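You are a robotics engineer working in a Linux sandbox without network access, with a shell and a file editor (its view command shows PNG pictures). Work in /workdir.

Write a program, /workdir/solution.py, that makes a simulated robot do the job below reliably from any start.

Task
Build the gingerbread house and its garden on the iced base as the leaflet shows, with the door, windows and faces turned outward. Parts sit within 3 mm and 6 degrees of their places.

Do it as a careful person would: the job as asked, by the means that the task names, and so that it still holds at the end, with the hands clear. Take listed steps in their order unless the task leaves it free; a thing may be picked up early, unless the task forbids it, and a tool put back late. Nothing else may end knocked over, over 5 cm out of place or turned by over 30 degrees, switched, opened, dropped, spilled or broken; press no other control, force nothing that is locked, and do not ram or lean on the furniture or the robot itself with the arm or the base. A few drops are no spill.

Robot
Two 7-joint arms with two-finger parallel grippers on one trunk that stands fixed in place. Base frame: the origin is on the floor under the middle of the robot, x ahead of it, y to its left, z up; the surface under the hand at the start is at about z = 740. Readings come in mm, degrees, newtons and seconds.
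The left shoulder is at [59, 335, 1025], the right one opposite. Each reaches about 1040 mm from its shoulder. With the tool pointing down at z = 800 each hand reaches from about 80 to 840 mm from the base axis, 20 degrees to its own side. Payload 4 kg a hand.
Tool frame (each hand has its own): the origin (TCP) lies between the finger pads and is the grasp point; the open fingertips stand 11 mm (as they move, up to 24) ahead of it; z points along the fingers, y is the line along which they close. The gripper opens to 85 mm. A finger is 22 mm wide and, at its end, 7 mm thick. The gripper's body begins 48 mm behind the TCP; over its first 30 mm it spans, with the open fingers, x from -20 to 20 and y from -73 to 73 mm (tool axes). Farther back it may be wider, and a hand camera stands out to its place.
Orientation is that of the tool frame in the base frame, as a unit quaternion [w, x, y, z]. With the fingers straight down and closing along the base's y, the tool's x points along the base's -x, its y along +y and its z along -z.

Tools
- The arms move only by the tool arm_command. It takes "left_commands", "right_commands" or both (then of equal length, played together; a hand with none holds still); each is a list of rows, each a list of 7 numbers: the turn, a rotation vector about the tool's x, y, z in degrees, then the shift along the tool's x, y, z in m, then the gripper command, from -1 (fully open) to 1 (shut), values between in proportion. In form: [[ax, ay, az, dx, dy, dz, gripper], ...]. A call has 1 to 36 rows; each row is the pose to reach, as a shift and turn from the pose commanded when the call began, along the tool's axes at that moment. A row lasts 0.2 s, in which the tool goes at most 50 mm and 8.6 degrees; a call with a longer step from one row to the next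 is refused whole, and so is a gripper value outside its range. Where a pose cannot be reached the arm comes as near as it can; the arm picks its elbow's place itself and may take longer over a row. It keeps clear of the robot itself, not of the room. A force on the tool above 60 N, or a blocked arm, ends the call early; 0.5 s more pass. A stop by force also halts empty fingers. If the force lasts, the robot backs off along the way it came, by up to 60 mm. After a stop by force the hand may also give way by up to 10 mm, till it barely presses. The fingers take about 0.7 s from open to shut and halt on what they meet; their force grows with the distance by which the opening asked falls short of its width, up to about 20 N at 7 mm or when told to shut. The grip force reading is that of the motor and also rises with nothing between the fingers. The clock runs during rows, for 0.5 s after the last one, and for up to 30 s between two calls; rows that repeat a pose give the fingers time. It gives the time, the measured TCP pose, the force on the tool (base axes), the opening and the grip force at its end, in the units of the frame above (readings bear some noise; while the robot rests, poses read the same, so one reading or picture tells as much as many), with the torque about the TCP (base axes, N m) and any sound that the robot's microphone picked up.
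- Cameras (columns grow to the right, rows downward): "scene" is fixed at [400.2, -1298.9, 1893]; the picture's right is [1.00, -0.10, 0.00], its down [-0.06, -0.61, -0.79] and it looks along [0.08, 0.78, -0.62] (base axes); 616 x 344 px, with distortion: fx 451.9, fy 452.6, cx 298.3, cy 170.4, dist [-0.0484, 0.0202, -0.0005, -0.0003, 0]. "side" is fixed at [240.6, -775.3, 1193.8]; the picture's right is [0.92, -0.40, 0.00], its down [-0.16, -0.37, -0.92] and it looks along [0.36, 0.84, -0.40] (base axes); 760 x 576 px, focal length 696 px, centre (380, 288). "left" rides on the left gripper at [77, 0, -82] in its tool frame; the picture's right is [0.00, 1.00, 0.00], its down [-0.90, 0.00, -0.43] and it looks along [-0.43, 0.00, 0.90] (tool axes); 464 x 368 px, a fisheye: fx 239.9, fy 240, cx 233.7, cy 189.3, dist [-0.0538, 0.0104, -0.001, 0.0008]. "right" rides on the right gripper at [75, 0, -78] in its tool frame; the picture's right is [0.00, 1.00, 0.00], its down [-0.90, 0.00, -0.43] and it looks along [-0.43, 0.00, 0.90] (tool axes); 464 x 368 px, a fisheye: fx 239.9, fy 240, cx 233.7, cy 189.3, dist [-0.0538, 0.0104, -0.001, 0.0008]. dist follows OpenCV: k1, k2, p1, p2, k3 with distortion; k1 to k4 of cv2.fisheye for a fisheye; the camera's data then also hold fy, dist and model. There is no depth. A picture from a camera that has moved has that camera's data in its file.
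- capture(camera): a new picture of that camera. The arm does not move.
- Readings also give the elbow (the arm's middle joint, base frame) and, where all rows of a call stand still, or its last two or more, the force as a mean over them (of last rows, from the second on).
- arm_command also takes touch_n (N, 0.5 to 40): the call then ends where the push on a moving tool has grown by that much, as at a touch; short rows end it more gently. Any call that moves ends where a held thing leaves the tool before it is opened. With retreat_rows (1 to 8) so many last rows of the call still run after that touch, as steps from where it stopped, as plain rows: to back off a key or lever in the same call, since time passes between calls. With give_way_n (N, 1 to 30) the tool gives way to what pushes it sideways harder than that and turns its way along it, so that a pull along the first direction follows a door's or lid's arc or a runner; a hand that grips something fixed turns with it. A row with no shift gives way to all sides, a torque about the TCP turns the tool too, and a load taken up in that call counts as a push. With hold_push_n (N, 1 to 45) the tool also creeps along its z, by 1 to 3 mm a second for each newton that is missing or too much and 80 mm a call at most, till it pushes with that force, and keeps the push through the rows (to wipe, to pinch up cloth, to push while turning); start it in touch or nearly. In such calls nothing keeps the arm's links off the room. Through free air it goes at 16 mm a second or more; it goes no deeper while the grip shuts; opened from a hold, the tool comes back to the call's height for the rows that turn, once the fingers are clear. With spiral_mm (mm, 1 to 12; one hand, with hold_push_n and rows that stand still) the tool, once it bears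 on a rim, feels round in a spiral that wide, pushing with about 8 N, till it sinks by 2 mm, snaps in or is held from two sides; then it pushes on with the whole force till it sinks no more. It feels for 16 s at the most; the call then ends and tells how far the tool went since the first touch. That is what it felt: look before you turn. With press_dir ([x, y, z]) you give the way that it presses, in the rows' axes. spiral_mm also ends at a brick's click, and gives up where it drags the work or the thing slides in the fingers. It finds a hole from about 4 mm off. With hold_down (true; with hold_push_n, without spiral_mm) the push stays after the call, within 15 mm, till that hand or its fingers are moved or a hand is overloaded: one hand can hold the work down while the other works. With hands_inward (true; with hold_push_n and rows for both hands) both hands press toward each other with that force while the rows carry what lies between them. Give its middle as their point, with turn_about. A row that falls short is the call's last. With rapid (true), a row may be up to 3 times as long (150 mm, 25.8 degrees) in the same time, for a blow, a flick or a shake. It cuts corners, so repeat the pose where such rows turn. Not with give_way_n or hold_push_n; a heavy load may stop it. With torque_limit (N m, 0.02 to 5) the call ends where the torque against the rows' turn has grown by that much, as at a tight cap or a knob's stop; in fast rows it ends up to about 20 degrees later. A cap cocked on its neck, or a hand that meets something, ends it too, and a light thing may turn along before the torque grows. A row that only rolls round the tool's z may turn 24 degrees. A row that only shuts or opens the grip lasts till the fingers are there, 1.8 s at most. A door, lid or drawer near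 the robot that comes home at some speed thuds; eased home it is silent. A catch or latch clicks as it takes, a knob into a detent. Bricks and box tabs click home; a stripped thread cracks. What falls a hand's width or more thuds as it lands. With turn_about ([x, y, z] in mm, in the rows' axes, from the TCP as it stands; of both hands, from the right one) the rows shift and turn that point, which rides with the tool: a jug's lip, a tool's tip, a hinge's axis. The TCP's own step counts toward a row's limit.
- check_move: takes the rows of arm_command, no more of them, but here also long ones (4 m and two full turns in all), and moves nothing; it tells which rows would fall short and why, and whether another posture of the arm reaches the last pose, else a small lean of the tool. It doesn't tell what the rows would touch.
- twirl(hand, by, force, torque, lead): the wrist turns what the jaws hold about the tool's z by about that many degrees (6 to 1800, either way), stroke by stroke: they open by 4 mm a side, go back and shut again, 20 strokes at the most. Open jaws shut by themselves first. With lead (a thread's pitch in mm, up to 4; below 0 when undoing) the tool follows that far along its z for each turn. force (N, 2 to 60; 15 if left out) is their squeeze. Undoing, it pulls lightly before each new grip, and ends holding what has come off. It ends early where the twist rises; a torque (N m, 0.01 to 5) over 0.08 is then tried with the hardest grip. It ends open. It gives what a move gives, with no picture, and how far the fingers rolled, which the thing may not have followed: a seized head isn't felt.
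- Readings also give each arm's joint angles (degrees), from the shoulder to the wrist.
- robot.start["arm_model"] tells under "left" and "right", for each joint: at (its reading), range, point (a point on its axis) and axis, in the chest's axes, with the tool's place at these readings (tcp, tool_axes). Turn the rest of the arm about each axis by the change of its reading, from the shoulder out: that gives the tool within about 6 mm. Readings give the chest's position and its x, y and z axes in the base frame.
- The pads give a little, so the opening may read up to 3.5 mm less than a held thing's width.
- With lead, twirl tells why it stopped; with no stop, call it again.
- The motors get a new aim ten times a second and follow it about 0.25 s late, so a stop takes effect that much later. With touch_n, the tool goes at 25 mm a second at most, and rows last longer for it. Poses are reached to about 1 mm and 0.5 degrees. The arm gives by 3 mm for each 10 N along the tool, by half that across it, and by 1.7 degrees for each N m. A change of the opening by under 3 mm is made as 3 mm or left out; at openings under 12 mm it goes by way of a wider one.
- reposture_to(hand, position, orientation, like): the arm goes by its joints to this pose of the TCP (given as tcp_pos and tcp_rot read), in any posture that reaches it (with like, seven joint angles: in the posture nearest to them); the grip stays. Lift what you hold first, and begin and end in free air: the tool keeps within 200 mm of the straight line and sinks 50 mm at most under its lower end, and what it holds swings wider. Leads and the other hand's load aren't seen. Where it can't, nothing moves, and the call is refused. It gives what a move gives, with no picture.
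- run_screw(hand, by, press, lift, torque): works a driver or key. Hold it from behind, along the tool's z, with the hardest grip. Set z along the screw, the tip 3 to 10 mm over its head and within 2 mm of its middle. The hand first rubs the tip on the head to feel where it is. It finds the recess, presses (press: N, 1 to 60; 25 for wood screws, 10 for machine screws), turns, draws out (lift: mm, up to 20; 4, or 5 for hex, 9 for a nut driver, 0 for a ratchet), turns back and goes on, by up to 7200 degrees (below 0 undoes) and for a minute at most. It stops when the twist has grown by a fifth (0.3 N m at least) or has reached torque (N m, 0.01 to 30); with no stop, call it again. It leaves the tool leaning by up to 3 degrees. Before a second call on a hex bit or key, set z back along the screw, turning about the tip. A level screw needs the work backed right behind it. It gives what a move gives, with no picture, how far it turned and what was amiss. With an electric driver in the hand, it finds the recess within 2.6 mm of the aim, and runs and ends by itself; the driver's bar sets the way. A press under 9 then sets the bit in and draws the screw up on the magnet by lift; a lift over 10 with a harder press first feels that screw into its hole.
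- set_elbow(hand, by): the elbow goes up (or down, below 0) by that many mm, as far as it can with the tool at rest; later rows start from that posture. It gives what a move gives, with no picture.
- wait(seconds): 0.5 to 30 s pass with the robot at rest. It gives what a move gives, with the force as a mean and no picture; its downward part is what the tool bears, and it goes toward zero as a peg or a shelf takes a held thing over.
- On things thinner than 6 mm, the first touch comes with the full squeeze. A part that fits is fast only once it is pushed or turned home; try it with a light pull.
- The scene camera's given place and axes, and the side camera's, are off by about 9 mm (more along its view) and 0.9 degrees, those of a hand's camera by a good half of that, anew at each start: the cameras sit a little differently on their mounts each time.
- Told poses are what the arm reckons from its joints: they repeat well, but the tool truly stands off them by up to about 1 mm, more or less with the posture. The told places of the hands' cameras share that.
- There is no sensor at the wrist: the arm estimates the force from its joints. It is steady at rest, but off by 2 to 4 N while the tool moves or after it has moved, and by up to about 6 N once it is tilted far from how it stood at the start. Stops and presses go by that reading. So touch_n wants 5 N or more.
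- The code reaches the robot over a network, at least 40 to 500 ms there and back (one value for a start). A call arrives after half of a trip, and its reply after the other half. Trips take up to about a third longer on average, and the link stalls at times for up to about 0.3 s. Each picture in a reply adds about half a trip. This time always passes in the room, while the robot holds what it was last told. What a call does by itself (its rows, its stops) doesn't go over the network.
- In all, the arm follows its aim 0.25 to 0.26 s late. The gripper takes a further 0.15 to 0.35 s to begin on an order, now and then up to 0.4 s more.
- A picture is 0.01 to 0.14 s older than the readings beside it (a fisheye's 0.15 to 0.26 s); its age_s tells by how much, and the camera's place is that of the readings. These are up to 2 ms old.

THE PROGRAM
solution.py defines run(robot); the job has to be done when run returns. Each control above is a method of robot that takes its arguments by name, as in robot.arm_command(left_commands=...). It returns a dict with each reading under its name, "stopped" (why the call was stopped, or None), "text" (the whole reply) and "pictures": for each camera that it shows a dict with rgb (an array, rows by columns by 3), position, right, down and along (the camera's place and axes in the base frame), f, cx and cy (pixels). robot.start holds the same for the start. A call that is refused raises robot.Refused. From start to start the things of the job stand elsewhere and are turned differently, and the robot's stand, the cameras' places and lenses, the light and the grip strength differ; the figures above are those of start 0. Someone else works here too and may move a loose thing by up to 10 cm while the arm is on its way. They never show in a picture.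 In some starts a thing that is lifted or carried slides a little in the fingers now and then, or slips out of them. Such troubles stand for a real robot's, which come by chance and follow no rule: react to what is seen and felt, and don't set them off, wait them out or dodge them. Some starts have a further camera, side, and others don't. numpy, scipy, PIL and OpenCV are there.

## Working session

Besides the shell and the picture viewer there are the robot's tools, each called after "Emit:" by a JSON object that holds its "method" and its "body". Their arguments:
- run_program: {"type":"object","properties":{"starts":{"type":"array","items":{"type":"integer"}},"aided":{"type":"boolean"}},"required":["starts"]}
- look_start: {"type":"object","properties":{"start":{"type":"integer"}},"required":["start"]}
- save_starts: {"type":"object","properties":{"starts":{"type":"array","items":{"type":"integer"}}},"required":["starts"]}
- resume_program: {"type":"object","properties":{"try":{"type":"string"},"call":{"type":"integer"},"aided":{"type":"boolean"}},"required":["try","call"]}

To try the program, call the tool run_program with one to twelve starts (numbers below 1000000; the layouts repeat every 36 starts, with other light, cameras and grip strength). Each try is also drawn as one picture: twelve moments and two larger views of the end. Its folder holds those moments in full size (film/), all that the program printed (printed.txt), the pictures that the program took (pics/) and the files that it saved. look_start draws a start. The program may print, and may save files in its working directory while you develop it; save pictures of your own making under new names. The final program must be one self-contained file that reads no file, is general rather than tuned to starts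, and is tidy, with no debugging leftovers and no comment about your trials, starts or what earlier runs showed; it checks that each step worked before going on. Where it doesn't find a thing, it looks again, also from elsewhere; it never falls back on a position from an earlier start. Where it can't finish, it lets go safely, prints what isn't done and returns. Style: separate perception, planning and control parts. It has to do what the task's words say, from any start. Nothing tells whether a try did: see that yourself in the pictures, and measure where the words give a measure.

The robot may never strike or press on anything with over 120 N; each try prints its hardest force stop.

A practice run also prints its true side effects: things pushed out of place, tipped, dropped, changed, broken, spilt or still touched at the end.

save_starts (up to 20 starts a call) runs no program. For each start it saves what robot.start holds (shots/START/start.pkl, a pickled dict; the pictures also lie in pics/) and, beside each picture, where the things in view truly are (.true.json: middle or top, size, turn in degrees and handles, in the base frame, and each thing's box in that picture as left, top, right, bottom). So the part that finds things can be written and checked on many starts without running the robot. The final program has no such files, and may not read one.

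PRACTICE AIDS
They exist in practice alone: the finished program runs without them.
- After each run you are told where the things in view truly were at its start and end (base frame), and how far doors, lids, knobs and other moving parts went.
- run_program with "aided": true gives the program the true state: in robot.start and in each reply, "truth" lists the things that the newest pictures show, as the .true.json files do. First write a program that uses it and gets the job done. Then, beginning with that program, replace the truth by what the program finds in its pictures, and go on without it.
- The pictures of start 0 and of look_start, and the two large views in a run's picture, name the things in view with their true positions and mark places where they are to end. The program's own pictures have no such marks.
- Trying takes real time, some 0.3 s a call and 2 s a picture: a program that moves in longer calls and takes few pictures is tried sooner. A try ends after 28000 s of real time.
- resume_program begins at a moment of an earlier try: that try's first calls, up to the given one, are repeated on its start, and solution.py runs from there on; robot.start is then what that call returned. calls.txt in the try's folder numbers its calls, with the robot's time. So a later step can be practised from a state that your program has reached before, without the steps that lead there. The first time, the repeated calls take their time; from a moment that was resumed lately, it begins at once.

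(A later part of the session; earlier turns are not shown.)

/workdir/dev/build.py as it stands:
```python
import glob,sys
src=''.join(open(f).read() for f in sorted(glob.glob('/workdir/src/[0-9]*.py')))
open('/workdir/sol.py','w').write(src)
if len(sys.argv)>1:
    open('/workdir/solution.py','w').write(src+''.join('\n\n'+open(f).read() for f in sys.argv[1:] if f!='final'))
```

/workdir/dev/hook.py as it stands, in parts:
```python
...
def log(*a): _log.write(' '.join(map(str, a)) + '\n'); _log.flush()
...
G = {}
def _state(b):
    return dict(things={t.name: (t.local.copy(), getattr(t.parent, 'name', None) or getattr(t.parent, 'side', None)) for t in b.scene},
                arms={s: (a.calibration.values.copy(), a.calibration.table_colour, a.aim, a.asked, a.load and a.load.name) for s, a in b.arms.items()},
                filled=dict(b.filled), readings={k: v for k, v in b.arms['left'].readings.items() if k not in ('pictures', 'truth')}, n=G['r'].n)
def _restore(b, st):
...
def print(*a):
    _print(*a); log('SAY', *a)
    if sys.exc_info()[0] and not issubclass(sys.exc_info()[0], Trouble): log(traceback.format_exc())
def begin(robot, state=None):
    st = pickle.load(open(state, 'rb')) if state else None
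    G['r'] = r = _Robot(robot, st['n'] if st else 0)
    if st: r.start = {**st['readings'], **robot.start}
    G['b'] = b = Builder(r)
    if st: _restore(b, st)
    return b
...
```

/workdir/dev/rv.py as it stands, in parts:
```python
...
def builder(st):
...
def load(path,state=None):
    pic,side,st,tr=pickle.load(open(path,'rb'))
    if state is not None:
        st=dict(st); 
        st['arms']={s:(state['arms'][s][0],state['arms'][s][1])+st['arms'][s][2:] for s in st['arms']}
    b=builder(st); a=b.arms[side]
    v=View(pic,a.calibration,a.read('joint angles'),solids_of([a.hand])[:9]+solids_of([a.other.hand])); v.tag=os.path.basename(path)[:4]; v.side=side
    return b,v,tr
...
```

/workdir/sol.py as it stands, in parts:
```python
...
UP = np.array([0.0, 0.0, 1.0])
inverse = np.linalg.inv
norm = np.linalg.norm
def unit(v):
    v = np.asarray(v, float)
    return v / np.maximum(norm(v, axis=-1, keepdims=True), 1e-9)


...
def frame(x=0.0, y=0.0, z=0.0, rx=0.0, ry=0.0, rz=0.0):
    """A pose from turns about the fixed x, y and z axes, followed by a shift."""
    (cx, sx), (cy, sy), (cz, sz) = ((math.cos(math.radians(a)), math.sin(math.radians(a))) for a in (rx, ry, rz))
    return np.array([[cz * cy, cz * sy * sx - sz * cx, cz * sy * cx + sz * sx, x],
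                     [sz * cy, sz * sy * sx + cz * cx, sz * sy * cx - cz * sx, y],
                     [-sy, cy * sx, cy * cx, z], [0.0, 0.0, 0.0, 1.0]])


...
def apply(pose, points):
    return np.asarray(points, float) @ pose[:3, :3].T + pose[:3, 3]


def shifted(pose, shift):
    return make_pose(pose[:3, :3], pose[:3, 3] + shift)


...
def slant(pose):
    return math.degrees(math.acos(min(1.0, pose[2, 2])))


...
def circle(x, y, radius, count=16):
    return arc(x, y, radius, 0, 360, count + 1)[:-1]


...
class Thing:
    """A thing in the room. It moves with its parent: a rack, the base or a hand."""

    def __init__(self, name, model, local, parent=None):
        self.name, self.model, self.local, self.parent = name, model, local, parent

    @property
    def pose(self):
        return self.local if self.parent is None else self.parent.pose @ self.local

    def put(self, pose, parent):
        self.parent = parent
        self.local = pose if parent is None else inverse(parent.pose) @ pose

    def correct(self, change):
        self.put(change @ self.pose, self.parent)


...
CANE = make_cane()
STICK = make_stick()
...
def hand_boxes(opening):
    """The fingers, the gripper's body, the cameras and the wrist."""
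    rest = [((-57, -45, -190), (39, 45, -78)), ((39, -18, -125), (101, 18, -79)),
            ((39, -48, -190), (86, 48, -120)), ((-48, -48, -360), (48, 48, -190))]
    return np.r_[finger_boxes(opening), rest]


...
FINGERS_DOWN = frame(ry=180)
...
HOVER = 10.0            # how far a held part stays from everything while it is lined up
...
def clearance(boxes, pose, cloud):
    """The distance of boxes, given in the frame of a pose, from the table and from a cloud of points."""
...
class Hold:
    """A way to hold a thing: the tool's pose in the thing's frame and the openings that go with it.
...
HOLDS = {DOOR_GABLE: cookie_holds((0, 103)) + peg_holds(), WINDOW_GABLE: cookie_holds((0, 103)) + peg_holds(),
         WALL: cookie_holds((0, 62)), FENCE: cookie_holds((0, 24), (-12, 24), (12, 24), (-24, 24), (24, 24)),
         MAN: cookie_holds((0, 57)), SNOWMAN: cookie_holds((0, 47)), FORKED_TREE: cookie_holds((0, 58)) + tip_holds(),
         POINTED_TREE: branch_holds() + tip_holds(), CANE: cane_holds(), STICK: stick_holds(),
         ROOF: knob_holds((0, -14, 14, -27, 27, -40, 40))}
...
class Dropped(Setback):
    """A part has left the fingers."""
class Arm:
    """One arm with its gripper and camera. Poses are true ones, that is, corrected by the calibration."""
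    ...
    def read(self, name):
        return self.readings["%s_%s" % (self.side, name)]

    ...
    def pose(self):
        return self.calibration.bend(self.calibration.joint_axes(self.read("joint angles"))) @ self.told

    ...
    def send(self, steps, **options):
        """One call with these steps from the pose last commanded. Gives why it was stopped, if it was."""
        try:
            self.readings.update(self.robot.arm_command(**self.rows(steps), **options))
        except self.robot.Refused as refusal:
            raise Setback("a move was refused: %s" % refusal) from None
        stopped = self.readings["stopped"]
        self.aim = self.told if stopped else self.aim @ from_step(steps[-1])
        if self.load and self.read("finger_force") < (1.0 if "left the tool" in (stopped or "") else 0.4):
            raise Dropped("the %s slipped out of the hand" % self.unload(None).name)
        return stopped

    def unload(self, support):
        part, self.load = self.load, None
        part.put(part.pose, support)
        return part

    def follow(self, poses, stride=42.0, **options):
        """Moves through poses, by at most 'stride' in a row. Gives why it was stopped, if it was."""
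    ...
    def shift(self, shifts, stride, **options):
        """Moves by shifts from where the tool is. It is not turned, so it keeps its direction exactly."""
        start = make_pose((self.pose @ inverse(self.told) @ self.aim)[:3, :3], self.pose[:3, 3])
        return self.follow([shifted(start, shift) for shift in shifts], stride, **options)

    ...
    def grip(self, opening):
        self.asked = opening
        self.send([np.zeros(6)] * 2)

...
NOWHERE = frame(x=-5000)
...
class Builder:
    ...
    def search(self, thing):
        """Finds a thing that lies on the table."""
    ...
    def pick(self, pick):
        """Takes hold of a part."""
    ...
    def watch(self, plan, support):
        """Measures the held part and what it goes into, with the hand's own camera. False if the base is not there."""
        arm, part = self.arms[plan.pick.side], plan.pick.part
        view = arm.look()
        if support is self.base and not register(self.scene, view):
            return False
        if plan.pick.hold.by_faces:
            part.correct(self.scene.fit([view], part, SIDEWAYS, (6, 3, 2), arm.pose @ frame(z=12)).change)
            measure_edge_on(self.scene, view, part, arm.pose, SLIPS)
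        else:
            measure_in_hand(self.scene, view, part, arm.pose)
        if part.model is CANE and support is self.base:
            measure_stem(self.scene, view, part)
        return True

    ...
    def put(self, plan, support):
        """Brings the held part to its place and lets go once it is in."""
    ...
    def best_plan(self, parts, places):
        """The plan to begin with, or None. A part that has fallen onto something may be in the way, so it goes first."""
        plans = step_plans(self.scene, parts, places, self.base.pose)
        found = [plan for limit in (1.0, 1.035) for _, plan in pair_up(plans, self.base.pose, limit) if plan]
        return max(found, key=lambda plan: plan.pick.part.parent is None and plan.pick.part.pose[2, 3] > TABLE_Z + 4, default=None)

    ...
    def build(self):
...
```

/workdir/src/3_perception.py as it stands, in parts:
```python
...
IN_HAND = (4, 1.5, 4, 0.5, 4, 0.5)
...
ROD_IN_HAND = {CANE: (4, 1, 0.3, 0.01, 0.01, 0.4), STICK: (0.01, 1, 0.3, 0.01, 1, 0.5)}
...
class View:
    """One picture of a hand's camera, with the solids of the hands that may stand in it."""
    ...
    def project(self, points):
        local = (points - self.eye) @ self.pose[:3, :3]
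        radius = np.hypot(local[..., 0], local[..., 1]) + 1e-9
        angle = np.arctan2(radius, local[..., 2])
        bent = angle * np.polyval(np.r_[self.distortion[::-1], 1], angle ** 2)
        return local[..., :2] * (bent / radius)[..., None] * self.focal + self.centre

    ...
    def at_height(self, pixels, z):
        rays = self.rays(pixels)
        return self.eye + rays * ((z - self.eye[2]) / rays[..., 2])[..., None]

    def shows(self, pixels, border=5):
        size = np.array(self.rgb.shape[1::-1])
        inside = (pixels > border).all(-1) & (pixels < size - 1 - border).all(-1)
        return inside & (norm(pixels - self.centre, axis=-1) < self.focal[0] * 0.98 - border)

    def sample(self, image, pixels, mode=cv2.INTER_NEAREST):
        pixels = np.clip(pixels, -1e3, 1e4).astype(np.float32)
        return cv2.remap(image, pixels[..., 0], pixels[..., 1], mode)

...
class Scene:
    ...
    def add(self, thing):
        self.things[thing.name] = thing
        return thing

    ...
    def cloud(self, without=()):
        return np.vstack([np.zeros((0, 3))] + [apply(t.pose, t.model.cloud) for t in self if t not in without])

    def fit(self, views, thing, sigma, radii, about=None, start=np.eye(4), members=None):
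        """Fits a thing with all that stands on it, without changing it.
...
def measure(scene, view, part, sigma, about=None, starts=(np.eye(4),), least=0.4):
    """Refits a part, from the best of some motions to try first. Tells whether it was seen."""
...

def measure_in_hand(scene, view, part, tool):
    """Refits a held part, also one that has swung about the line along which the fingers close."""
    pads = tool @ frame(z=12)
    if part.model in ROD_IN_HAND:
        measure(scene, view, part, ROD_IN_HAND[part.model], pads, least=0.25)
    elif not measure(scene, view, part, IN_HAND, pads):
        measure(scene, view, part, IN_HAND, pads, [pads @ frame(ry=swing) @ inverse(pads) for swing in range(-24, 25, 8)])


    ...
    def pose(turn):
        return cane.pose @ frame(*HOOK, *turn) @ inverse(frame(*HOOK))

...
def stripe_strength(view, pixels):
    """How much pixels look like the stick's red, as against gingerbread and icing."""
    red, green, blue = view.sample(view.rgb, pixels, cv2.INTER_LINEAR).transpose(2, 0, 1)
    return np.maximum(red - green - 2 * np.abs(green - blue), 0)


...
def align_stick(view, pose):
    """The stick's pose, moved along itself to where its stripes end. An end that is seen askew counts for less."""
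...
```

```bash
cd /workdir && sed -n '/def first_hits/,/def match/p' src/3_perception.py; cat > dev/t122.py <<'EOF'
from dev.rv import *
import json
b,v0,_=load('runs/080_start145/v039.pkl') if os.path.exists('runs/080_start145/v039.pkl') else load(sorted(glob.glob('runs/080_start145/v*.pkl'))[0])
a=b.arms['left']; a.calibration.values=a.calibration.values*0; a.calibration.table_colour=None
goal=frame(593,35,756,rz=4)@[p for s in b.steps for p in s if p.model is STICK][0].poses[0]
for n,rise in ((251,None),(259,10+HOVER+2.3),(265,0)):
    pic=json.load(open('runs/088_start174/pics/%d_left.json'%n)); pic['rgb']=cv2.imread('runs/088_start174/pics/%d_left.png'%n)[...,::-1]
    v=View(pic,a.calibration,a.read('joint angles'),[])
    if rise is None:
        print('stick ends',v.at_height(np.array([[700-464,88.],[700-464,272.]]),745),'eye',v.eye,'tcp',v.eye-v.pose[:3,:3]@np.array([0,-0.9*77+0.43*82,-0.43*77-0.9*82])); continue
    p=shifted(goal,UP*rise); s=b.stick; s.put(p,None)
    for t in b.scene:
        if t is not s and t.parent is None: t.local=NOWHERE
    f=b.scene.fit([v],s,(0.01,4,0.3,0.01,1,2),(20,12,6,3,2)); s.correct(f.change)
    print(n,f.score,(inverse(p)@align_stick(v,s.pose))[:3,3])
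EOF
python -m dev.t122; cat > dev/t123.py <<'EOF'
from dev.rv import *
import sol,sys
def holds(depth): return [Hold(frame(10.2, shift, 57 - abs(tilt) / 9, rx=tilt) @ frame(rz=turn), depth, 28, 25.9, 6.5, abs(tilt) / 35 + abs(shift) / 12, more=0.2) for shift in (0, -6, 6) for tilt in (0, -12, 12, -24, 24, -35, 35) for turn in (-90, 90)]
for run in sorted(glob.glob('runs/080_start*')+glob.glob('runs/071_start*'))[int(sys.argv[1])::2]:
    calls=[l.split('call')[1].split()[0] for l in open(run+'/log.txt') if l.startswith('PICK') and 'cane' in l]
    for c in calls:
        b=builder(pickle.load(open(run+'/s%03d.pkl'%int(c),'rb')))
        places=[p for p in b.steps[-1] if p.name not in b.filled]; parts=[t for t in b.scene if t.model is CANE and t.name not in b.filled.values()]
        row=[]
        for d in (12,17):
            HOLDS[CANE]=holds(d); p=b.best_plan(parts,places)
            if p is None: row.append(None); continue
            tool=b.base.pose@p.goal@p.pick.hold.tool
            row.append('%s %s cost %.1f tilt %.0f spin %d cl %.1f'%(p.pick.side[0],p.place.name[0],p.cost,slant(p.pick.hold.tool@FINGERS_DOWN),p.pick.spin,clearance(hand_boxes(p.pick.hold.loose),tool,b.scene.cloud(without=[p.pick.part]))))
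        print(run[5:],c,row,flush=True)
EOF
(timeout 70 python -m dev.t123 0 > /tmp/t0.txt 2>&1 & timeout 70 python -m dev.t123 1 > /tmp/t1.txt 2>&1; wait); cat /tmp/t0.txt /tmp/t1.txt; grep "PICK pepp" runs/080_start14[5-7]/log.txt runs/080_start15[0-5]/log.txt | cut -c1-150
```

```text
    def first_hits(self, things, rays):
        return first_hits(solids_of(things) + self.hands, self.eye, rays)

    def visible(self, features, things):
        """Those of the features that this picture should show clearly."""
        point, tangent, _, first, second = features.vectors.transpose(1, 0, 2)
        sight = unit(self.eye - point)
        facing = np.where(features.codes[:, 0] == OUTLINE, dot(first, sight) * dot(second, sight) < 0, dot(first, sight) > 0.3)
        keep = facing & (np.abs(dot(tangent, sight)) < 0.97) & self.shows(self.project(point))
        features, sight = features[keep], sight[keep]
        point, tangent, outward, first, _ = features.vectors.transpose(1, 0, 2)
        outline = features.codes[:, 0] == OUTLINE
        across = unit(np.cross(tangent, sight))
        across *= np.sign(dot(across, outward))[:, None]
        features.vectors[outline, 2] = across[outline]
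        pixel_size = norm(self.eye - point, axis=1, keepdims=True) / self.focal[0]
        probes = point + np.where(outline[:, None], 2.5 * pixel_size * across, 0.5 * first)
        entry, behind = self.first_hits(things, probes - self.eye)
        return features[(entry > 0.998) & ~(outline & (np.where(behind, behind, GREY) & ~features.codes[:, 2] > 0))]

    def match(self, features, radius):
stick ends [[334.16 -75.42 745.  ]
 [334.35  78.79 745.  ]] eye [335.7 -78.4 900.1] tcp [336.05  -1.63 818.27]
259 0.0 [-0.25  0.    0.  ]
265 0.0 [83.75  0.    0.  ]
071_start136 333 ['r l cost 0.3 tilt 0 spin 0 cl 11.0', 'r l cost 0.9 tilt 0 spin 0 cl 6.3']
071_start136 350 ['r r cost 3.0 tilt 0 spin -90 cl 0.0', None]
071_start136 358 ['r r cost 2.0 tilt 0 spin 0 cl 0.0', None]
071_start138 287 ['r l cost 0.6 tilt 0 spin 0 cl 11.0', 'r l cost 0.6 tilt 0 spin 0 cl 6.3']
071_start138 303 ['r r cost 2.9 tilt 0 spin -90 cl 0.0', None]
071_start138 311 ['r r cost 1.9 tilt 0 spin 0 cl 0.0', None]
071_start140 314 ['r l cost 0.4 tilt 0 spin 0 cl 11.0', 'r l cost 0.6 tilt 0 spin 0 cl 6.3']
071_start140 330 ['r r cost 3.2 tilt 0 spin 90 cl 0.1', None]
071_start140 339 ['r r cost 2.4 tilt 0 spin 0 cl 0.1', None]
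080_start144 416 ['r l cost 0.0 tilt 0 spin 0 cl 11.0', 'r l cost 0.6 tilt 0 spin 0 cl 6.3']
080_start144 434 ['r r cost 2.9 tilt 0 spin -90 cl 0.0', None]
080_start144 442 ['r r cost 1.9 tilt 0 spin 0 cl 0.0', None]
080_start146 302 ['r l cost 0.0 tilt 0 spin 0 cl 11.0', 'r l cost 0.6 tilt 0 spin 0 cl 6.3']
080_start146 319 ['r r cost 2.9 tilt 0 spin 90 cl 0.1', None]
080_start146 327 ['r r cost 1.9 tilt 0 spin 0 cl 0.1', None]
080_start150 298 ['r l cost 1.6 tilt 12 spin -90 cl 7.8', 'r l cost 2.2 tilt 24 spin -90 cl 10.2']
080_start150 306 ['r l cost 0.6 tilt 12 spin 0 cl 7.8', 'r l cost 1.2 tilt 24 spin 0 cl 10.2']
080_start150 323 ['r r cost 2.9 tilt 0 spin -90 cl 0.1', None]
080_start150 331 ['r r cost 1.9 tilt 0 spin 0 cl 0.1', None]
080_start152 360 ['r l cost 0.1 tilt 0 spin 0 cl 11.0', 'r l cost 0.6 tilt 0 spin 0 cl 6.3']
080_start152 376 ['r r cost 3.0 tilt 0 spin 90 cl 0.0', None]
080_start152 384 ['r r cost 2.0 tilt 0 spin 0 cl 0.0', None]
080_start154 317 ['r l cost 0.6 tilt 12 spin 0 cl 7.8', 'r l cost 1.3 tilt 24 spin 0 cl 10.2']
080_start154 334 ['r r cost 3.0 tilt 0 spin 90 cl 0.0', None]
080_start154 342 ['r r cost 2.0 tilt 0 spin 0 cl 0.0', None]
071_start137 292 ['r l cost 2.2 tilt 24 spin -90 cl 10.5', 'r l cost 2.2 tilt 24 spin -90 cl 10.2']
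071_start137 300 ['r l cost 1.2 tilt 24 spin 0 cl 10.5', 'r l cost 1.2 tilt 24 spin 0 cl 10.2']
071_start137 316 ['r r cost 3.6 tilt 24 spin 0 cl 0.5', None]
071_start143 332 ['r l cost 0.7 tilt 0 spin 0 cl 11.0', 'r l cost 0.6 tilt 0 spin 0 cl 6.3']
071_start143 353 ['r r cost 2.9 tilt 0 spin -90 cl 0.0', None]
071_start143 361 ['r r cost 1.9 tilt 0 spin 0 cl 0.0', None]
080_start145 318 ['r l cost 0.0 tilt 0 spin 0 cl 11.0', 'r l cost 0.6 tilt 0 spin 0 cl 6.3']
080_start145 335 ['r r cost 2.9 tilt 0 spin -90 cl 0.1', None]
080_start145 343 ['r r cost 1.9 tilt 0 spin 0 cl 0.1', None]
080_start147 296 ['r l cost 0.1 tilt 0 spin 0 cl 11.0', 'r l cost 0.6 tilt 0 spin 0 cl 6.3']
080_start147 313 ['r r cost 2.9 tilt 0 spin -90 cl 0.0', None]
080_start147 321 ['r r cost 1.9 tilt 0 spin 0 cl 0.0', None]
080_start149 298 ['r l cost 0.4 tilt 0 spin 0 cl 11.0', 'r l cost 0.6 tilt 0 spin 0 cl 6.3']
080_start149 315 ['r r cost 2.9 tilt 0 spin -90 cl 0.0', None]
080_start149 323 ['r r cost 1.9 tilt 0 spin 0 cl 0.0', None]
080_start151 289 ['r l cost 0.3 tilt 0 spin 0 cl 11.0', 'r l cost 0.6 tilt 0 spin 0 cl 6.3']
080_start151 306 ['r r cost 3.3 tilt 0 spin 90 cl 0.0', None]
080_start151 314 ['r r cost 2.4 tilt 0 spin 0 cl 0.0', None]
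080_start153 348 ['r l cost 0.7 tilt 0 spin 0 cl 11.0', 'r l cost 0.7 tilt 0 spin 0 cl 6.3']
080_start153 364 ['r r cost 2.9 tilt 0 spin -90 cl 0.0', None]
080_start153 373 ['r r cost 1.9 tilt 0 spin 0 cl 0.0', None]
080_start155 314 ['r l cost 0.0 tilt 0 spin 0 cl 11.0', 'r l cost 0.6 tilt 0 spin 0 cl 6.3']
080_start155 335 ['l l cost 1.2 tilt 0 spin 0 cl 11.0', 'l l cost 2.4 tilt 24 spin 0 cl 10.2']
080_start155 355 ['r r cost 3.3 tilt 24 spin 0 cl 0.5', None]
080_start155 364 ['r r cost 1.9 tilt 0 spin 0 cl 0.1', None]
runs/080_start145/log.txt:PICK peppermint stick left call 232 cost 9.9 lean 0 hold [-16.92   0.    23.36   0.   -24.     0.  ] cpu 105
runs/080_start146/log.txt:PICK peppermint stick right call 27 cost 1.9 lean 0 hold [  0.  -0.  21.   0.  -0. 180.] cpu 35
runs/080_start146/log.txt:PICK peppermint stick right call 234 cost 1.5 lean 0 hold [  0.  -0.  21.   0.  -0. 180.] cpu 166
runs/080_start147/log.txt:PICK peppermint stick left call 27 cost 5.1 lean 0 hold [-12.07  -0.    22.75 -18.82  -0.   179.01] cpu 34
runs/080_start147/log.txt:PICK peppermint stick left call 29 cost 4.9 lean 0 hold [-12.07  -0.    22.75 -18.82  -0.   179.01] cpu 47
runs/080_start147/log.txt:PICK peppermint stick right call 213 cost 1.6 lean 0 hold [-0.  0. 21.  0. -0.  0.] cpu 142
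runs/080_start150/log.txt:PICK peppermint stick left call 29 cost 1.6 lean 0 hold [-0.  0. 21.  0. -0.  0.] cpu 38
runs/080_start150/log.txt:PICK peppermint stick left call 227 cost 1.5 lean 0 hold [-0.  0. 21.  0. -0.  0.] cpu 127
runs/080_start151/log.txt:PICK peppermint stick right call 27 cost 1.6 lean 0 hold [-0.  0. 21.  0. -0.  0.] cpu 37
runs/080_start151/log.txt:PICK peppermint stick right call 222 cost 1.5 lean 0 hold [-0.  0. 21.  0. -0.  0.] cpu 170
runs/080_start152/log.txt:PICK peppermint stick left call 27 cost 0.1 lean 0 hold [  0.  -0.  21.   0.  -0. 180.] cpu 36
runs/080_start152/log.txt:PICK peppermint stick left call 38 cost 1.6 lean 0 hold [  0.  -0.  21.   0.  -0. 180.] cpu 60
runs/080_start152/log.txt:PICK peppermint stick left call 44 cost 1.6 lean 0 hold [  0.  -0.  21.   0.  -0. 180.] cpu 74
runs/080_start152/log.txt:PICK peppermint stick right call 285 cost 1.4 lean 0 hold [  0.  -0.  21.   0.  -0. 180.] cpu 208
runs/080_start153/log.txt:PICK peppermint stick right call 27 cost 1.6 lean 0 hold [-0.  0. 21.  0. -0.  0.] cpu 56
runs/080_start153/log.txt:PICK peppermint stick right call 263 cost 1.6 lean 0 hold [  0.  -0.  21.   0.  -0. 180.] cpu 175
runs/080_start154/log.txt:PICK peppermint stick right call 27 cost 8.0 lean 0 hold [-16.92   0.    23.36   0.   -24.     0.  ] cpu 38
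runs/080_start154/log.txt:PICK peppermint stick right call 238 cost 1.5 lean 0 hold [-0.  0. 21.  0. -0.  0.] cpu 203
runs/080_start155/log.txt:PICK peppermint stick left call 29 cost 1.6 lean 0 hold [  0.  -0.  21.   0.  -0. 180.] cpu 37
runs/080_start155/log.txt:PICK peppermint stick left call 240 cost 1.5 lean 0 hold [  0.  -0.  21.   0.  -0. 180.] cpu 124
```

```bash
cd /workdir && cat > dev/ed50.py <<'EOF'
from dev.ed import *
sub(3,'''def measure_in_hand(scene, view, part, tool):
    """Refits a held part, also one that has swung about the line along which the fingers close."""
    pads = tool @ frame(z=12)
    if part.model in ROD_IN_HAND:
        measure(scene, view, part, ROD_IN_HAND[part.model], pads, least=0.25)
    elif not measure(scene, view, part, IN_HAND, pads):
        measure(scene, view, part, IN_HAND, pads, [pads @ frame(ry=swing) @ inverse(pads) for swing in range(-24, 25, 8)])
''','''def measure_in_hand(scene, view, part, tool, slack):
    """Refits a held part, also one that has swung, or sunk in a slack grip. Tells whether it was seen."""
    pads = tool @ frame(z=12)
    if part.model in ROD_IN_HAND:
        return measure(scene, view, part, np.add(ROD_IN_HAND[part.model], (0, 0, 3 * slack, 0, 0, 0)), pads, least=0.25)
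    swings = [pads @ frame(ry=swing) @ inverse(pads) for swing in range(-24, 25, 8)]
    return measure(scene, view, part, IN_HAND, pads) or measure(scene, view, part, IN_HAND, pads, swings)
''')
sub(5,'''    @property
    def hand(self):''','''    @property
    def slack(self):
        return self.read("finger_force") < 0.4

    @property
    def hand(self):''')
sub(5,'''        if self.load and self.read("finger_force") < (1.0 if "left the tool" in (stopped or "") else 0.4):
            raise Dropped("the %s slipped out of the hand" % self.unload(None).name)
        return stopped
''','''        gone = "left the tool" in (stopped or "") and self.read("finger_force") < 1.0
        if self.load and (gone or self.slack and self.load.model is not CANE):     # a cane can hang in a slack grip
            self.lose_load()
        return stopped

    def lose_load(self):
        raise Dropped("the %s slipped out of the hand" % self.unload(None).name)
''')
sub(6,'''        else:
            measure_in_hand(self.scene, view, part, arm.pose)
''','''        elif not measure_in_hand(self.scene, view, part, arm.pose, arm.slack) and arm.slack:
            arm.lose_load()
''')
EOF
python -m dev.ed50 && python dev/build.py && python - <<'EOF'
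import glob,re
for f in sorted(glob.glob('/workdir/runs/08[07]_start*/log.txt')):
    L=open(f).read().split('\n'); on=False; row=[]
    for l in L:
        if l.startswith('PICK'): 
            on='cane' in l
            if on: row.append('|')
        if on and l.startswith('  move'):
            m=re.search(r"w (\S+) (\S+) j",l)
            if float(m[1])<29: row.append(m[2])
    print(f[18:26],' '.join(row)[:200])
EOF
cat >> dev/t122.py <<'EOF'
    im=cv2.resize(np.ascontiguousarray(pic['rgb'][...,::-1]),None,fx=2,fy=2)
    for q in v.project(apply(s.pose,np.outer(np.arange(-75,76,15),(1,0,0)))): cv2.circle(im,tuple((q*2).astype(int)),3,(0,255,0),-1)
    cv2.imwrite('/tmp/s%d.png'%n,im)
    along=np.arange(-165,166,10); side=unit(np.cross(apply(inverse(s.pose),v.eye),(1,0,0)))
    px=v.project(apply(s.pose, along[:, None, None] * (1, 0, 0) + np.outer(np.arange(-5, 5.1, 0.5), side)))
    print(stripe_strength(v,px).max(1).round(), v.sample(v.labels,px)[:,10], v.shows(px).all(1)*1)
cv2.imwrite('/tmp/s.png',np.hstack([cv2.imread('/tmp/s259.png'),cv2.imread('/tmp/s265.png')]))
EOF
python -m dev.t122
```

```text
start144 | 7.5 10.8 11.4 10.9 10.6 | 8.9 | 7.8 8.4 7.9 7.8 7.3
start145 | 10.6 11.0 11.0 11.0 10.9 | 10.2 | 10.3 10.7 10.7 10.6 11.2
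start146 | 8.8 8.1 9.0 8.5 8.1 | 7.4 | 6.9 6.9 7.1 6.9 6.8
start147 | 8.9 7.7 8.1 8.4 8.2 | 8.1 | 6.8 7.0 7.1 7.6 6.6
start148 
start149 | 12.6 12.1 12.4 11.8 12.1 | 9.7 | 8.7 8.7 8.8 9.0 8.8
start150 | 5.1 | 5.8 5.6 5.5 5.0 4.9 | 6.0 | 5.9 6.9 5.8 5.2 7.0
start151 | 6.2 6.1 5.7 6.2 5.7 | 8.8 | 8.2 7.8 8.1 7.9 7.7
start152 | 6.5 5.6 5.9 6.2 6.7 | 6.9 | 6.0 6.1 6.2 6.3 6.3
start153 | 5.7 6.5 7.4 6.5 6.3 | 5.7 | 6.2 6.4 6.7 6.8 5.9
start154 | 9.9 10.2 10.2 10.1 9.5 | 12.4 | 10.7 10.0 10.1 9.9 9.8
start155 | 7.1 8.7 8.2 8.3 8.4 | 7.3 7.1 7.2 7.1 7.2 | 9.6 | 7.1 9.6 8.4 9.2 9.4
start158 
start165 | 3.3 3.3 3.6 3.0 3.1 | 4.1 | 4.8 4.2 4.1 4.1 4.2 | 2.8 0.1 0.1 0.1 | 0.1 4.5 0.1 0.1 0.0 | 0.0 3.4 0.1 0.1 0.0 | 0.0 4.4 0.0 0.0 0.1 | 0.1 4.0 0.0 0.0 0.1 | 0.3 4.5 0.1 0.0 0.0 0.1 0.1 0.0 0.1 0.0 0.
stick ends [[334.16 -75.42 745.  ]
 [334.35  78.79 745.  ]] eye [335.7 -78.4 900.1] tcp [336.05  -1.63 818.27]
259 0.0 [-0.25  0.    0.  ]
[  0.   0.   0.   0.   0.   0.   0.   0.   0.   0.   0.   1.   0.   0.   1.   6.  10.  63. 100. 105.  94.  92.  81.  69.  61.  47.  36.  23.  14.   0.   0.   0.   0.
   0.] [ 8  8  8  8  8  8  8  8  8  8  4 64 64 64 64 64 64  4  1  1  1  1  1  1  1  8  8  4  4  0  0  0  0  0] [1 1 1 1 1 1 1 1 1 1 1 1 1 1 1 1 1 1 1 1 1 1 1 1 1 1 1 1 0 0 0 0 0 0]
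265 0.0 [83.75  0.    0.  ]
[  0.   0.   0.   0.   0.   0.   0.   0.   0.   0.   0.   0.   0.   0.   0.   0.   0.   3. 127. 114. 113.  99.  92.  84.  76.  65.  57.  47.  43.  22.   7.   0.   0.
   0.] [ 8  8  4  8  8  8  8  8  8  1  1  1  1  1  1  1  1  1  1  1  1  1 16  1  1 16  4  4  4  4  4  4  4  4] [1 1 1 1 1 1 1 1 1 1 1 1 1 1 1 1 1 1 1 1 1 1 1 1 1 1 1 1 1 1 1 1 1 1]
```

View /tmp/s.png

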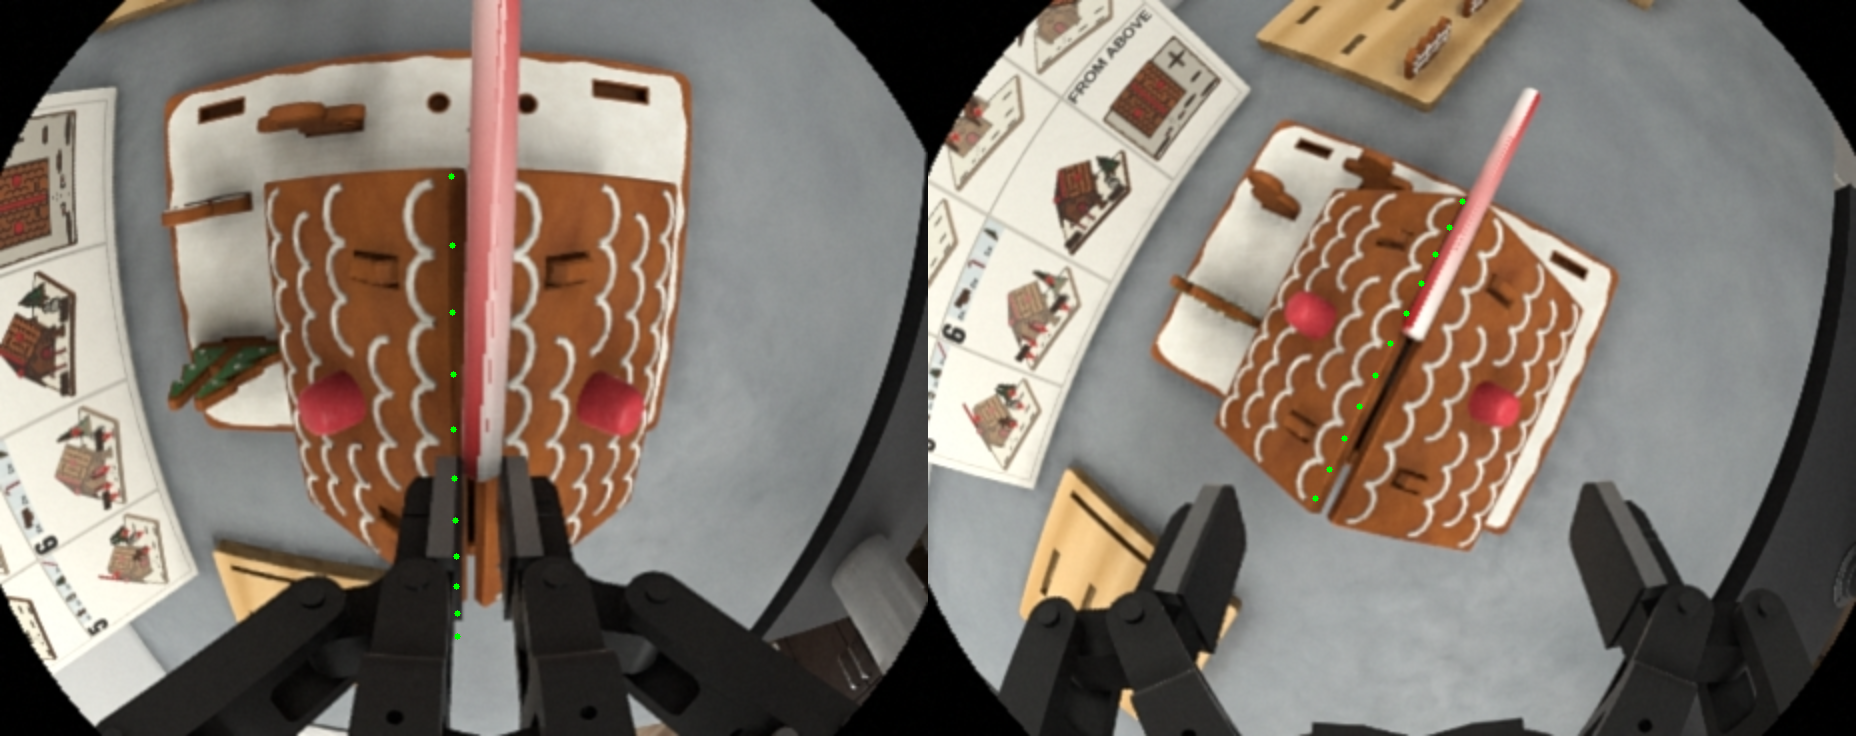

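```bash
cd /workdir && sed -i 's/p=shifted(goal,UP\*rise); s=b.stick/p=shifted(goal,UP*rise+np.array([-7.5 if n==259 else -5.5,0,0])); s=b.stick/' dev/t122.py && python -m dev.t122 | grep "^259\|^265"; cat > dev/m_slid.py <<'EOF'
def main(robot):
    f = {146: '/workdir/runs/080_start146/s234.pkl', 151: '/workdir/runs/080_start151/s222.pkl'}
    t = robot.start['time_s']
    def when(p): return pickle.load(open(p, 'rb'))['readings']['time_s']
    b = begin(robot, min(f.values(), key=lambda p: abs(when(p) - t)))
    grasp, done = Arm.grasp, []
    def g(arm, hold):
        if hold in HOLDS[STICK] and not done:
            done.append(1); x = b.stick.pose[:3, 0]; d = x * 68 * np.sign(x @ arm.pose[:3, 0]) * SIGN[abs(when(f[146]) - t) < 1]
            p = arm.pose; arm.follow([shifted(p, UP * 20), shifted(p, UP * 20 + d), shifted(p, d), shifted(p, d)], 8); b.stick.put(shifted(b.stick.pose, d), None)
        cane = [c for c in b.scene if c.model is CANE and norm(c.pose[:2, 3] - arm.pose[:2, 3]) < 22]
        if hold in HOLDS[CANE] and cane and sys._getframe(2).f_code.co_name != 'spin' and sys._getframe(3).f_code.co_name != 'spin':
            arm.shift([UP * 4], 2); cane[0].local = cane[0].local @ frame(z=4); log('SUNK')
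            r = grasp(arm, hold); G['slack'] = True; return r
        return grasp(arm, hold)
    Arm.grasp = g
    mih = measure_in_hand
    globals()['measure_in_hand'] = lambda scene, view, part, tool, slack: mih(scene, view, part, tool, slack or part.model is CANE)
    b.survey = b.make_room = lambda: None; b.build()
SIGN = {True: -1, False: 1}
EOF
python dev/build.py dev/hook.py dev/m_slid.py && python -c "import solution"; ls runs/080_start146/s234.pkl runs/080_start151/s222.pkl
```

```text
259 0.0 [78.25  0.    0.  ]
265 0.0 [82.25  0.    0.  ]
runs/080_start146/s234.pkl
runs/080_start151/s222.pkl
```

Emit:
{"method": "resume_program", "body": {"try": "080_start146", "call": 234, "aided": true}}

```text
start 146: the program ran to its end; ended at 916 s after 148 calls; force stops 0; side effects: none; picture: runs/089_start146/film.png
truly, at the start (base frame, mm): iced gingerbread base middle [534.0, 52.0, 748.0], turned 10.0 degrees; gingerbread wall middle [617.0, 439.0, 783.0], turned -95.0 degrees; gingerbread wall middle [665.0, 435.0, 783.0], turned -95.0 degrees; gingerbread door gable middle [712.0, 431.0, 813.0], turned -95.0 degrees; gingerbread window gable middle [760.0, 427.0, 813.0], turned -95.0 degrees; gingerbread fence middle [623.0, -152.0, 770.0], turned -92.0 degrees; gingerbread fence middle [620.0, -256.0, 770.0], turned -92.0 degrees; gingerbread man middle [689.0, -137.0, 787.0], turned -92.0 degrees; snowman cookie middle [686.0, -211.0, 781.0], turned -92.0 degrees; forked tree cookie middle [753.0, -157.0, 790.0], turned -92.0 degrees; pointed tree cookie middle [750.0, -260.0, 794.0], turned -92.0 degrees; gingerbread roof middle [402.0, 323.0, 753.0], turned -174.0 degrees; candy cane middle [664.0, -290.0, 784.0],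 turned -92.0 degrees; gingerbread roof middle [424.0, -207.0, 753.0], turned -61.0 degrees; candy cane middle [704.0, -291.0, 784.0], turned -92.0 degrees; peppermint stick middle [615.0, 66.0, 761.0], turned -3.0 degrees
truly, at the end (base frame, mm): iced gingerbread base middle [534.0, 51.0, 748.0], turned 10.0 degrees; gingerbread wall middle [450.0, 72.0, 793.0], turned -80.0 degrees; gingerbread wall middle [547.0, 89.0, 793.0], turned 100.0 degrees; gingerbread door gable middle [507.0, 32.0, 811.0], turned 10.0 degrees; gingerbread window gable middle [490.0, 130.0, 811.0], turned -170.0 degrees; gingerbread fence middle [657.0, -20.0, 768.0], turned 10.0 degrees; gingerbread fence middle [444.0, -58.0, 768.0], turned 10.0 degrees; gingerbread man middle [586.0, -13.0, 785.0], turned 10.0 degrees; snowman cookie middle [643.0, 35.0, 779.0], turned 10.0 degrees; forked tree cookie middle [629.0, 119.0, 788.0], turned 10.0 degrees; pointed tree cookie middle [628.0, 120.0, 804.0], turned -80.0 degrees; gingerbread roof middle [450.0, 71.0, 854.0], turned -170.0 degrees; candy cane middle [546.0, -27.0, 782.0], turned 10.0 degrees; gingerbread roof middle [547.0, 90.0, 854.0], turned 10.0 degrees; candy cane middle [478.0, -39.0, 782.0], turned -170.0 degrees; peppermint stick middle [498.0, 82.0, 884.0], turned 10.0 degrees
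```

```bash
cd /workdir; grep -n "PICK\|SUNK\|SAY\|DONE\|NUDGE\|measured\|stem\|!!\|grip" runs/089_start146/log.txt | grep -v "fence\|tree" | cut -c1-170 | head -80; python dev/build.py final && python -c "import solution; print('ok')"; cp solution.py final_v3.py; grep -n "pickle\|open(\|imwrite\|truth" solution.py | head -3; awk 'length>150' solution.py | wc -l
```

```text
1:PICK peppermint stick right call 234 cost 1.5 lean 0 hold [  0.  -0.  21.   0.  -0. 180.] cpu 2
8:  grip 240 right 7.2 9.3 18.5
15:    measured True peppermint stick true nt stick [2.76 0.46 1.55] dyaw 0.7 tilt 3
19:    measured True peppermint stick true nt stick [ 4.62 -0.39  3.95] dyaw 0.0 tilt 3
22:  grip 249 right 17 16.6 0.1
27:    measured True peppermint stick true nt stick [ 0.06 -0.71  1.22] dyaw -0.1 tilt 4
28:  DONE peppermint stick False est [ 3.5  0.6 -0.   0.   0.   0.4] true nt stick [ 3.61 -0.12  1.21] dyaw 0.3 tilt 4
29:NUDGE left [484.01 174.67 909.97   0.    -0.    99.74] [ 1.61 -9.36  0.  ]
38:    measured True peppermint stick true nt stick [ 1.08 -0.31  1.22] dyaw 0.0 tilt 4
39:  DONE peppermint stick True est [ 0.5  0.6 -0.   0.  -0.   0.4] true nt stick [1.64 0.22 1.21] dyaw 0.3 tilt 4
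46:  grip 264 right 6.8 6.7 0.0
47:  grip 265 right 23 22.7 0.0
48:  grip 266 right 6.72 6.7 2.2
60:  grip 274 right 15 14.7 0.1
73:  grip 283 right 6.8 7.7 0.2
74:  grip 284 right 23 22.7 0.0
75:  grip 285 right 6.72 7.7 0.1
76:  grip 286 right 23 22.4 0.1
77:  grip 287 right 6.64 7.0 0.0
78:  grip 288 right 23 23.0 0.0
79:  grip 289 right 6.56 6.7 1.4
80:  grip 290 right 23 22.7 0.1
81:  grip 291 right 6.4799999999999995 6.7 3.6
93:  grip 299 right 15 14.7 0.2
106:  grip 308 right 6.8 7.0 2.8
118:  grip 316 right 15 14.7 0.1
125:PICK rear cane right call 320 cost 0.0 lean 0 hold [ 10.2    0.    68.68  -0.    -0.   -90.  ] cpu 36
132:SUNK
133:  grip 327 right 25.9 27.2 3.6
140:    measured True rear cane true ndy cane [-0.56 -0.3   0.07] dyaw 0.4 tilt 1
141:    stem [-0.26 -0.26  0.05 -0.3   0.3   0.  ] true ndy cane [-0.44 -0.18  0.07] dyaw 0.4 tilt 1
145:    measured True rear cane true ndy cane [-0.57  0.12  0.99] dyaw 0.3 tilt 1
146:    stem [-0.26  0.26  0.05  0.3   0.3  -0.  ] true ndy cane [-0.45  0.    0.99] dyaw 0.3 tilt 1
150:    measured True rear cane true ndy cane [-0.74 -0.08  0.87] dyaw 0.3 tilt 1
151:  grip 337 right 34.5 34.9 0.1
157:  grip 342 right 6.5 9.0 8.2
158:  grip 343 right 24 24.0 0.0
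163:    measured True rear cane true ndy cane [-0.67 -1.09 -0.2 ] dyaw -3.8 tilt 5
164:  DONE left cane True est [ 0.2 -0.  -0.   0.7  5.2  4.1] true ndy cane [ 1.9  -0.58 -1.2 ] dyaw 0.4 tilt 5
166:PICK front cane right call 346 cost 0.0 lean 0 hold [ 10.2    0.    68.68  -0.    -0.   -90.  ] cpu 41
172:  grip 351 right 25.9 27.2 4.4
174:  grip 353 right 34.5 34.9 0.0
176:PICK front cane right call 354 cost 1.1 lean 0 hold [10.2  -0.   68.68  0.   -0.   90.  ] cpu 41
183:SUNK
184:  grip 361 right 25.9 27.2 3.3
191:    measured True front cane true ndy cane [ 1.69 -0.82  0.03] dyaw -0.7 tilt 1
192:    stem [ 1.05 -1.57 -0.17 -1.8  -1.2  -0.02] true ndy cane [ 1.21 -0.1  -0.02] dyaw -0.7 tilt 1
196:    measured True front cane true ndy cane [ 0.21 -0.62  0.7 ] dyaw -0.5 tilt 1
197:    stem [-0.   -0.26  0.   -0.3  -0.   -0.  ] true ndy cane [ 0.21 -0.5   0.7 ] dyaw -0.5 tilt 1
201:    measured True front cane true ndy cane [0.74 0.39 0.39] dyaw -0.6 tilt 1
202:  grip 371 right 34.5 34.9 0.0
208:  grip 376 right 6.5 9.0 22.7
209:  grip 377 right 24 24.0 0.2
214:    measured True front cane true ndy cane [ 0.76  0.43 -0.42] dyaw -4.4 tilt 5
215:  DONE right cane True est [ 0.1  0.1 -0.   0.9  3.7  4.7] true ndy cane [ 2.57  1.09 -1.2 ] dyaw 0.4 tilt 5
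ok
0
```

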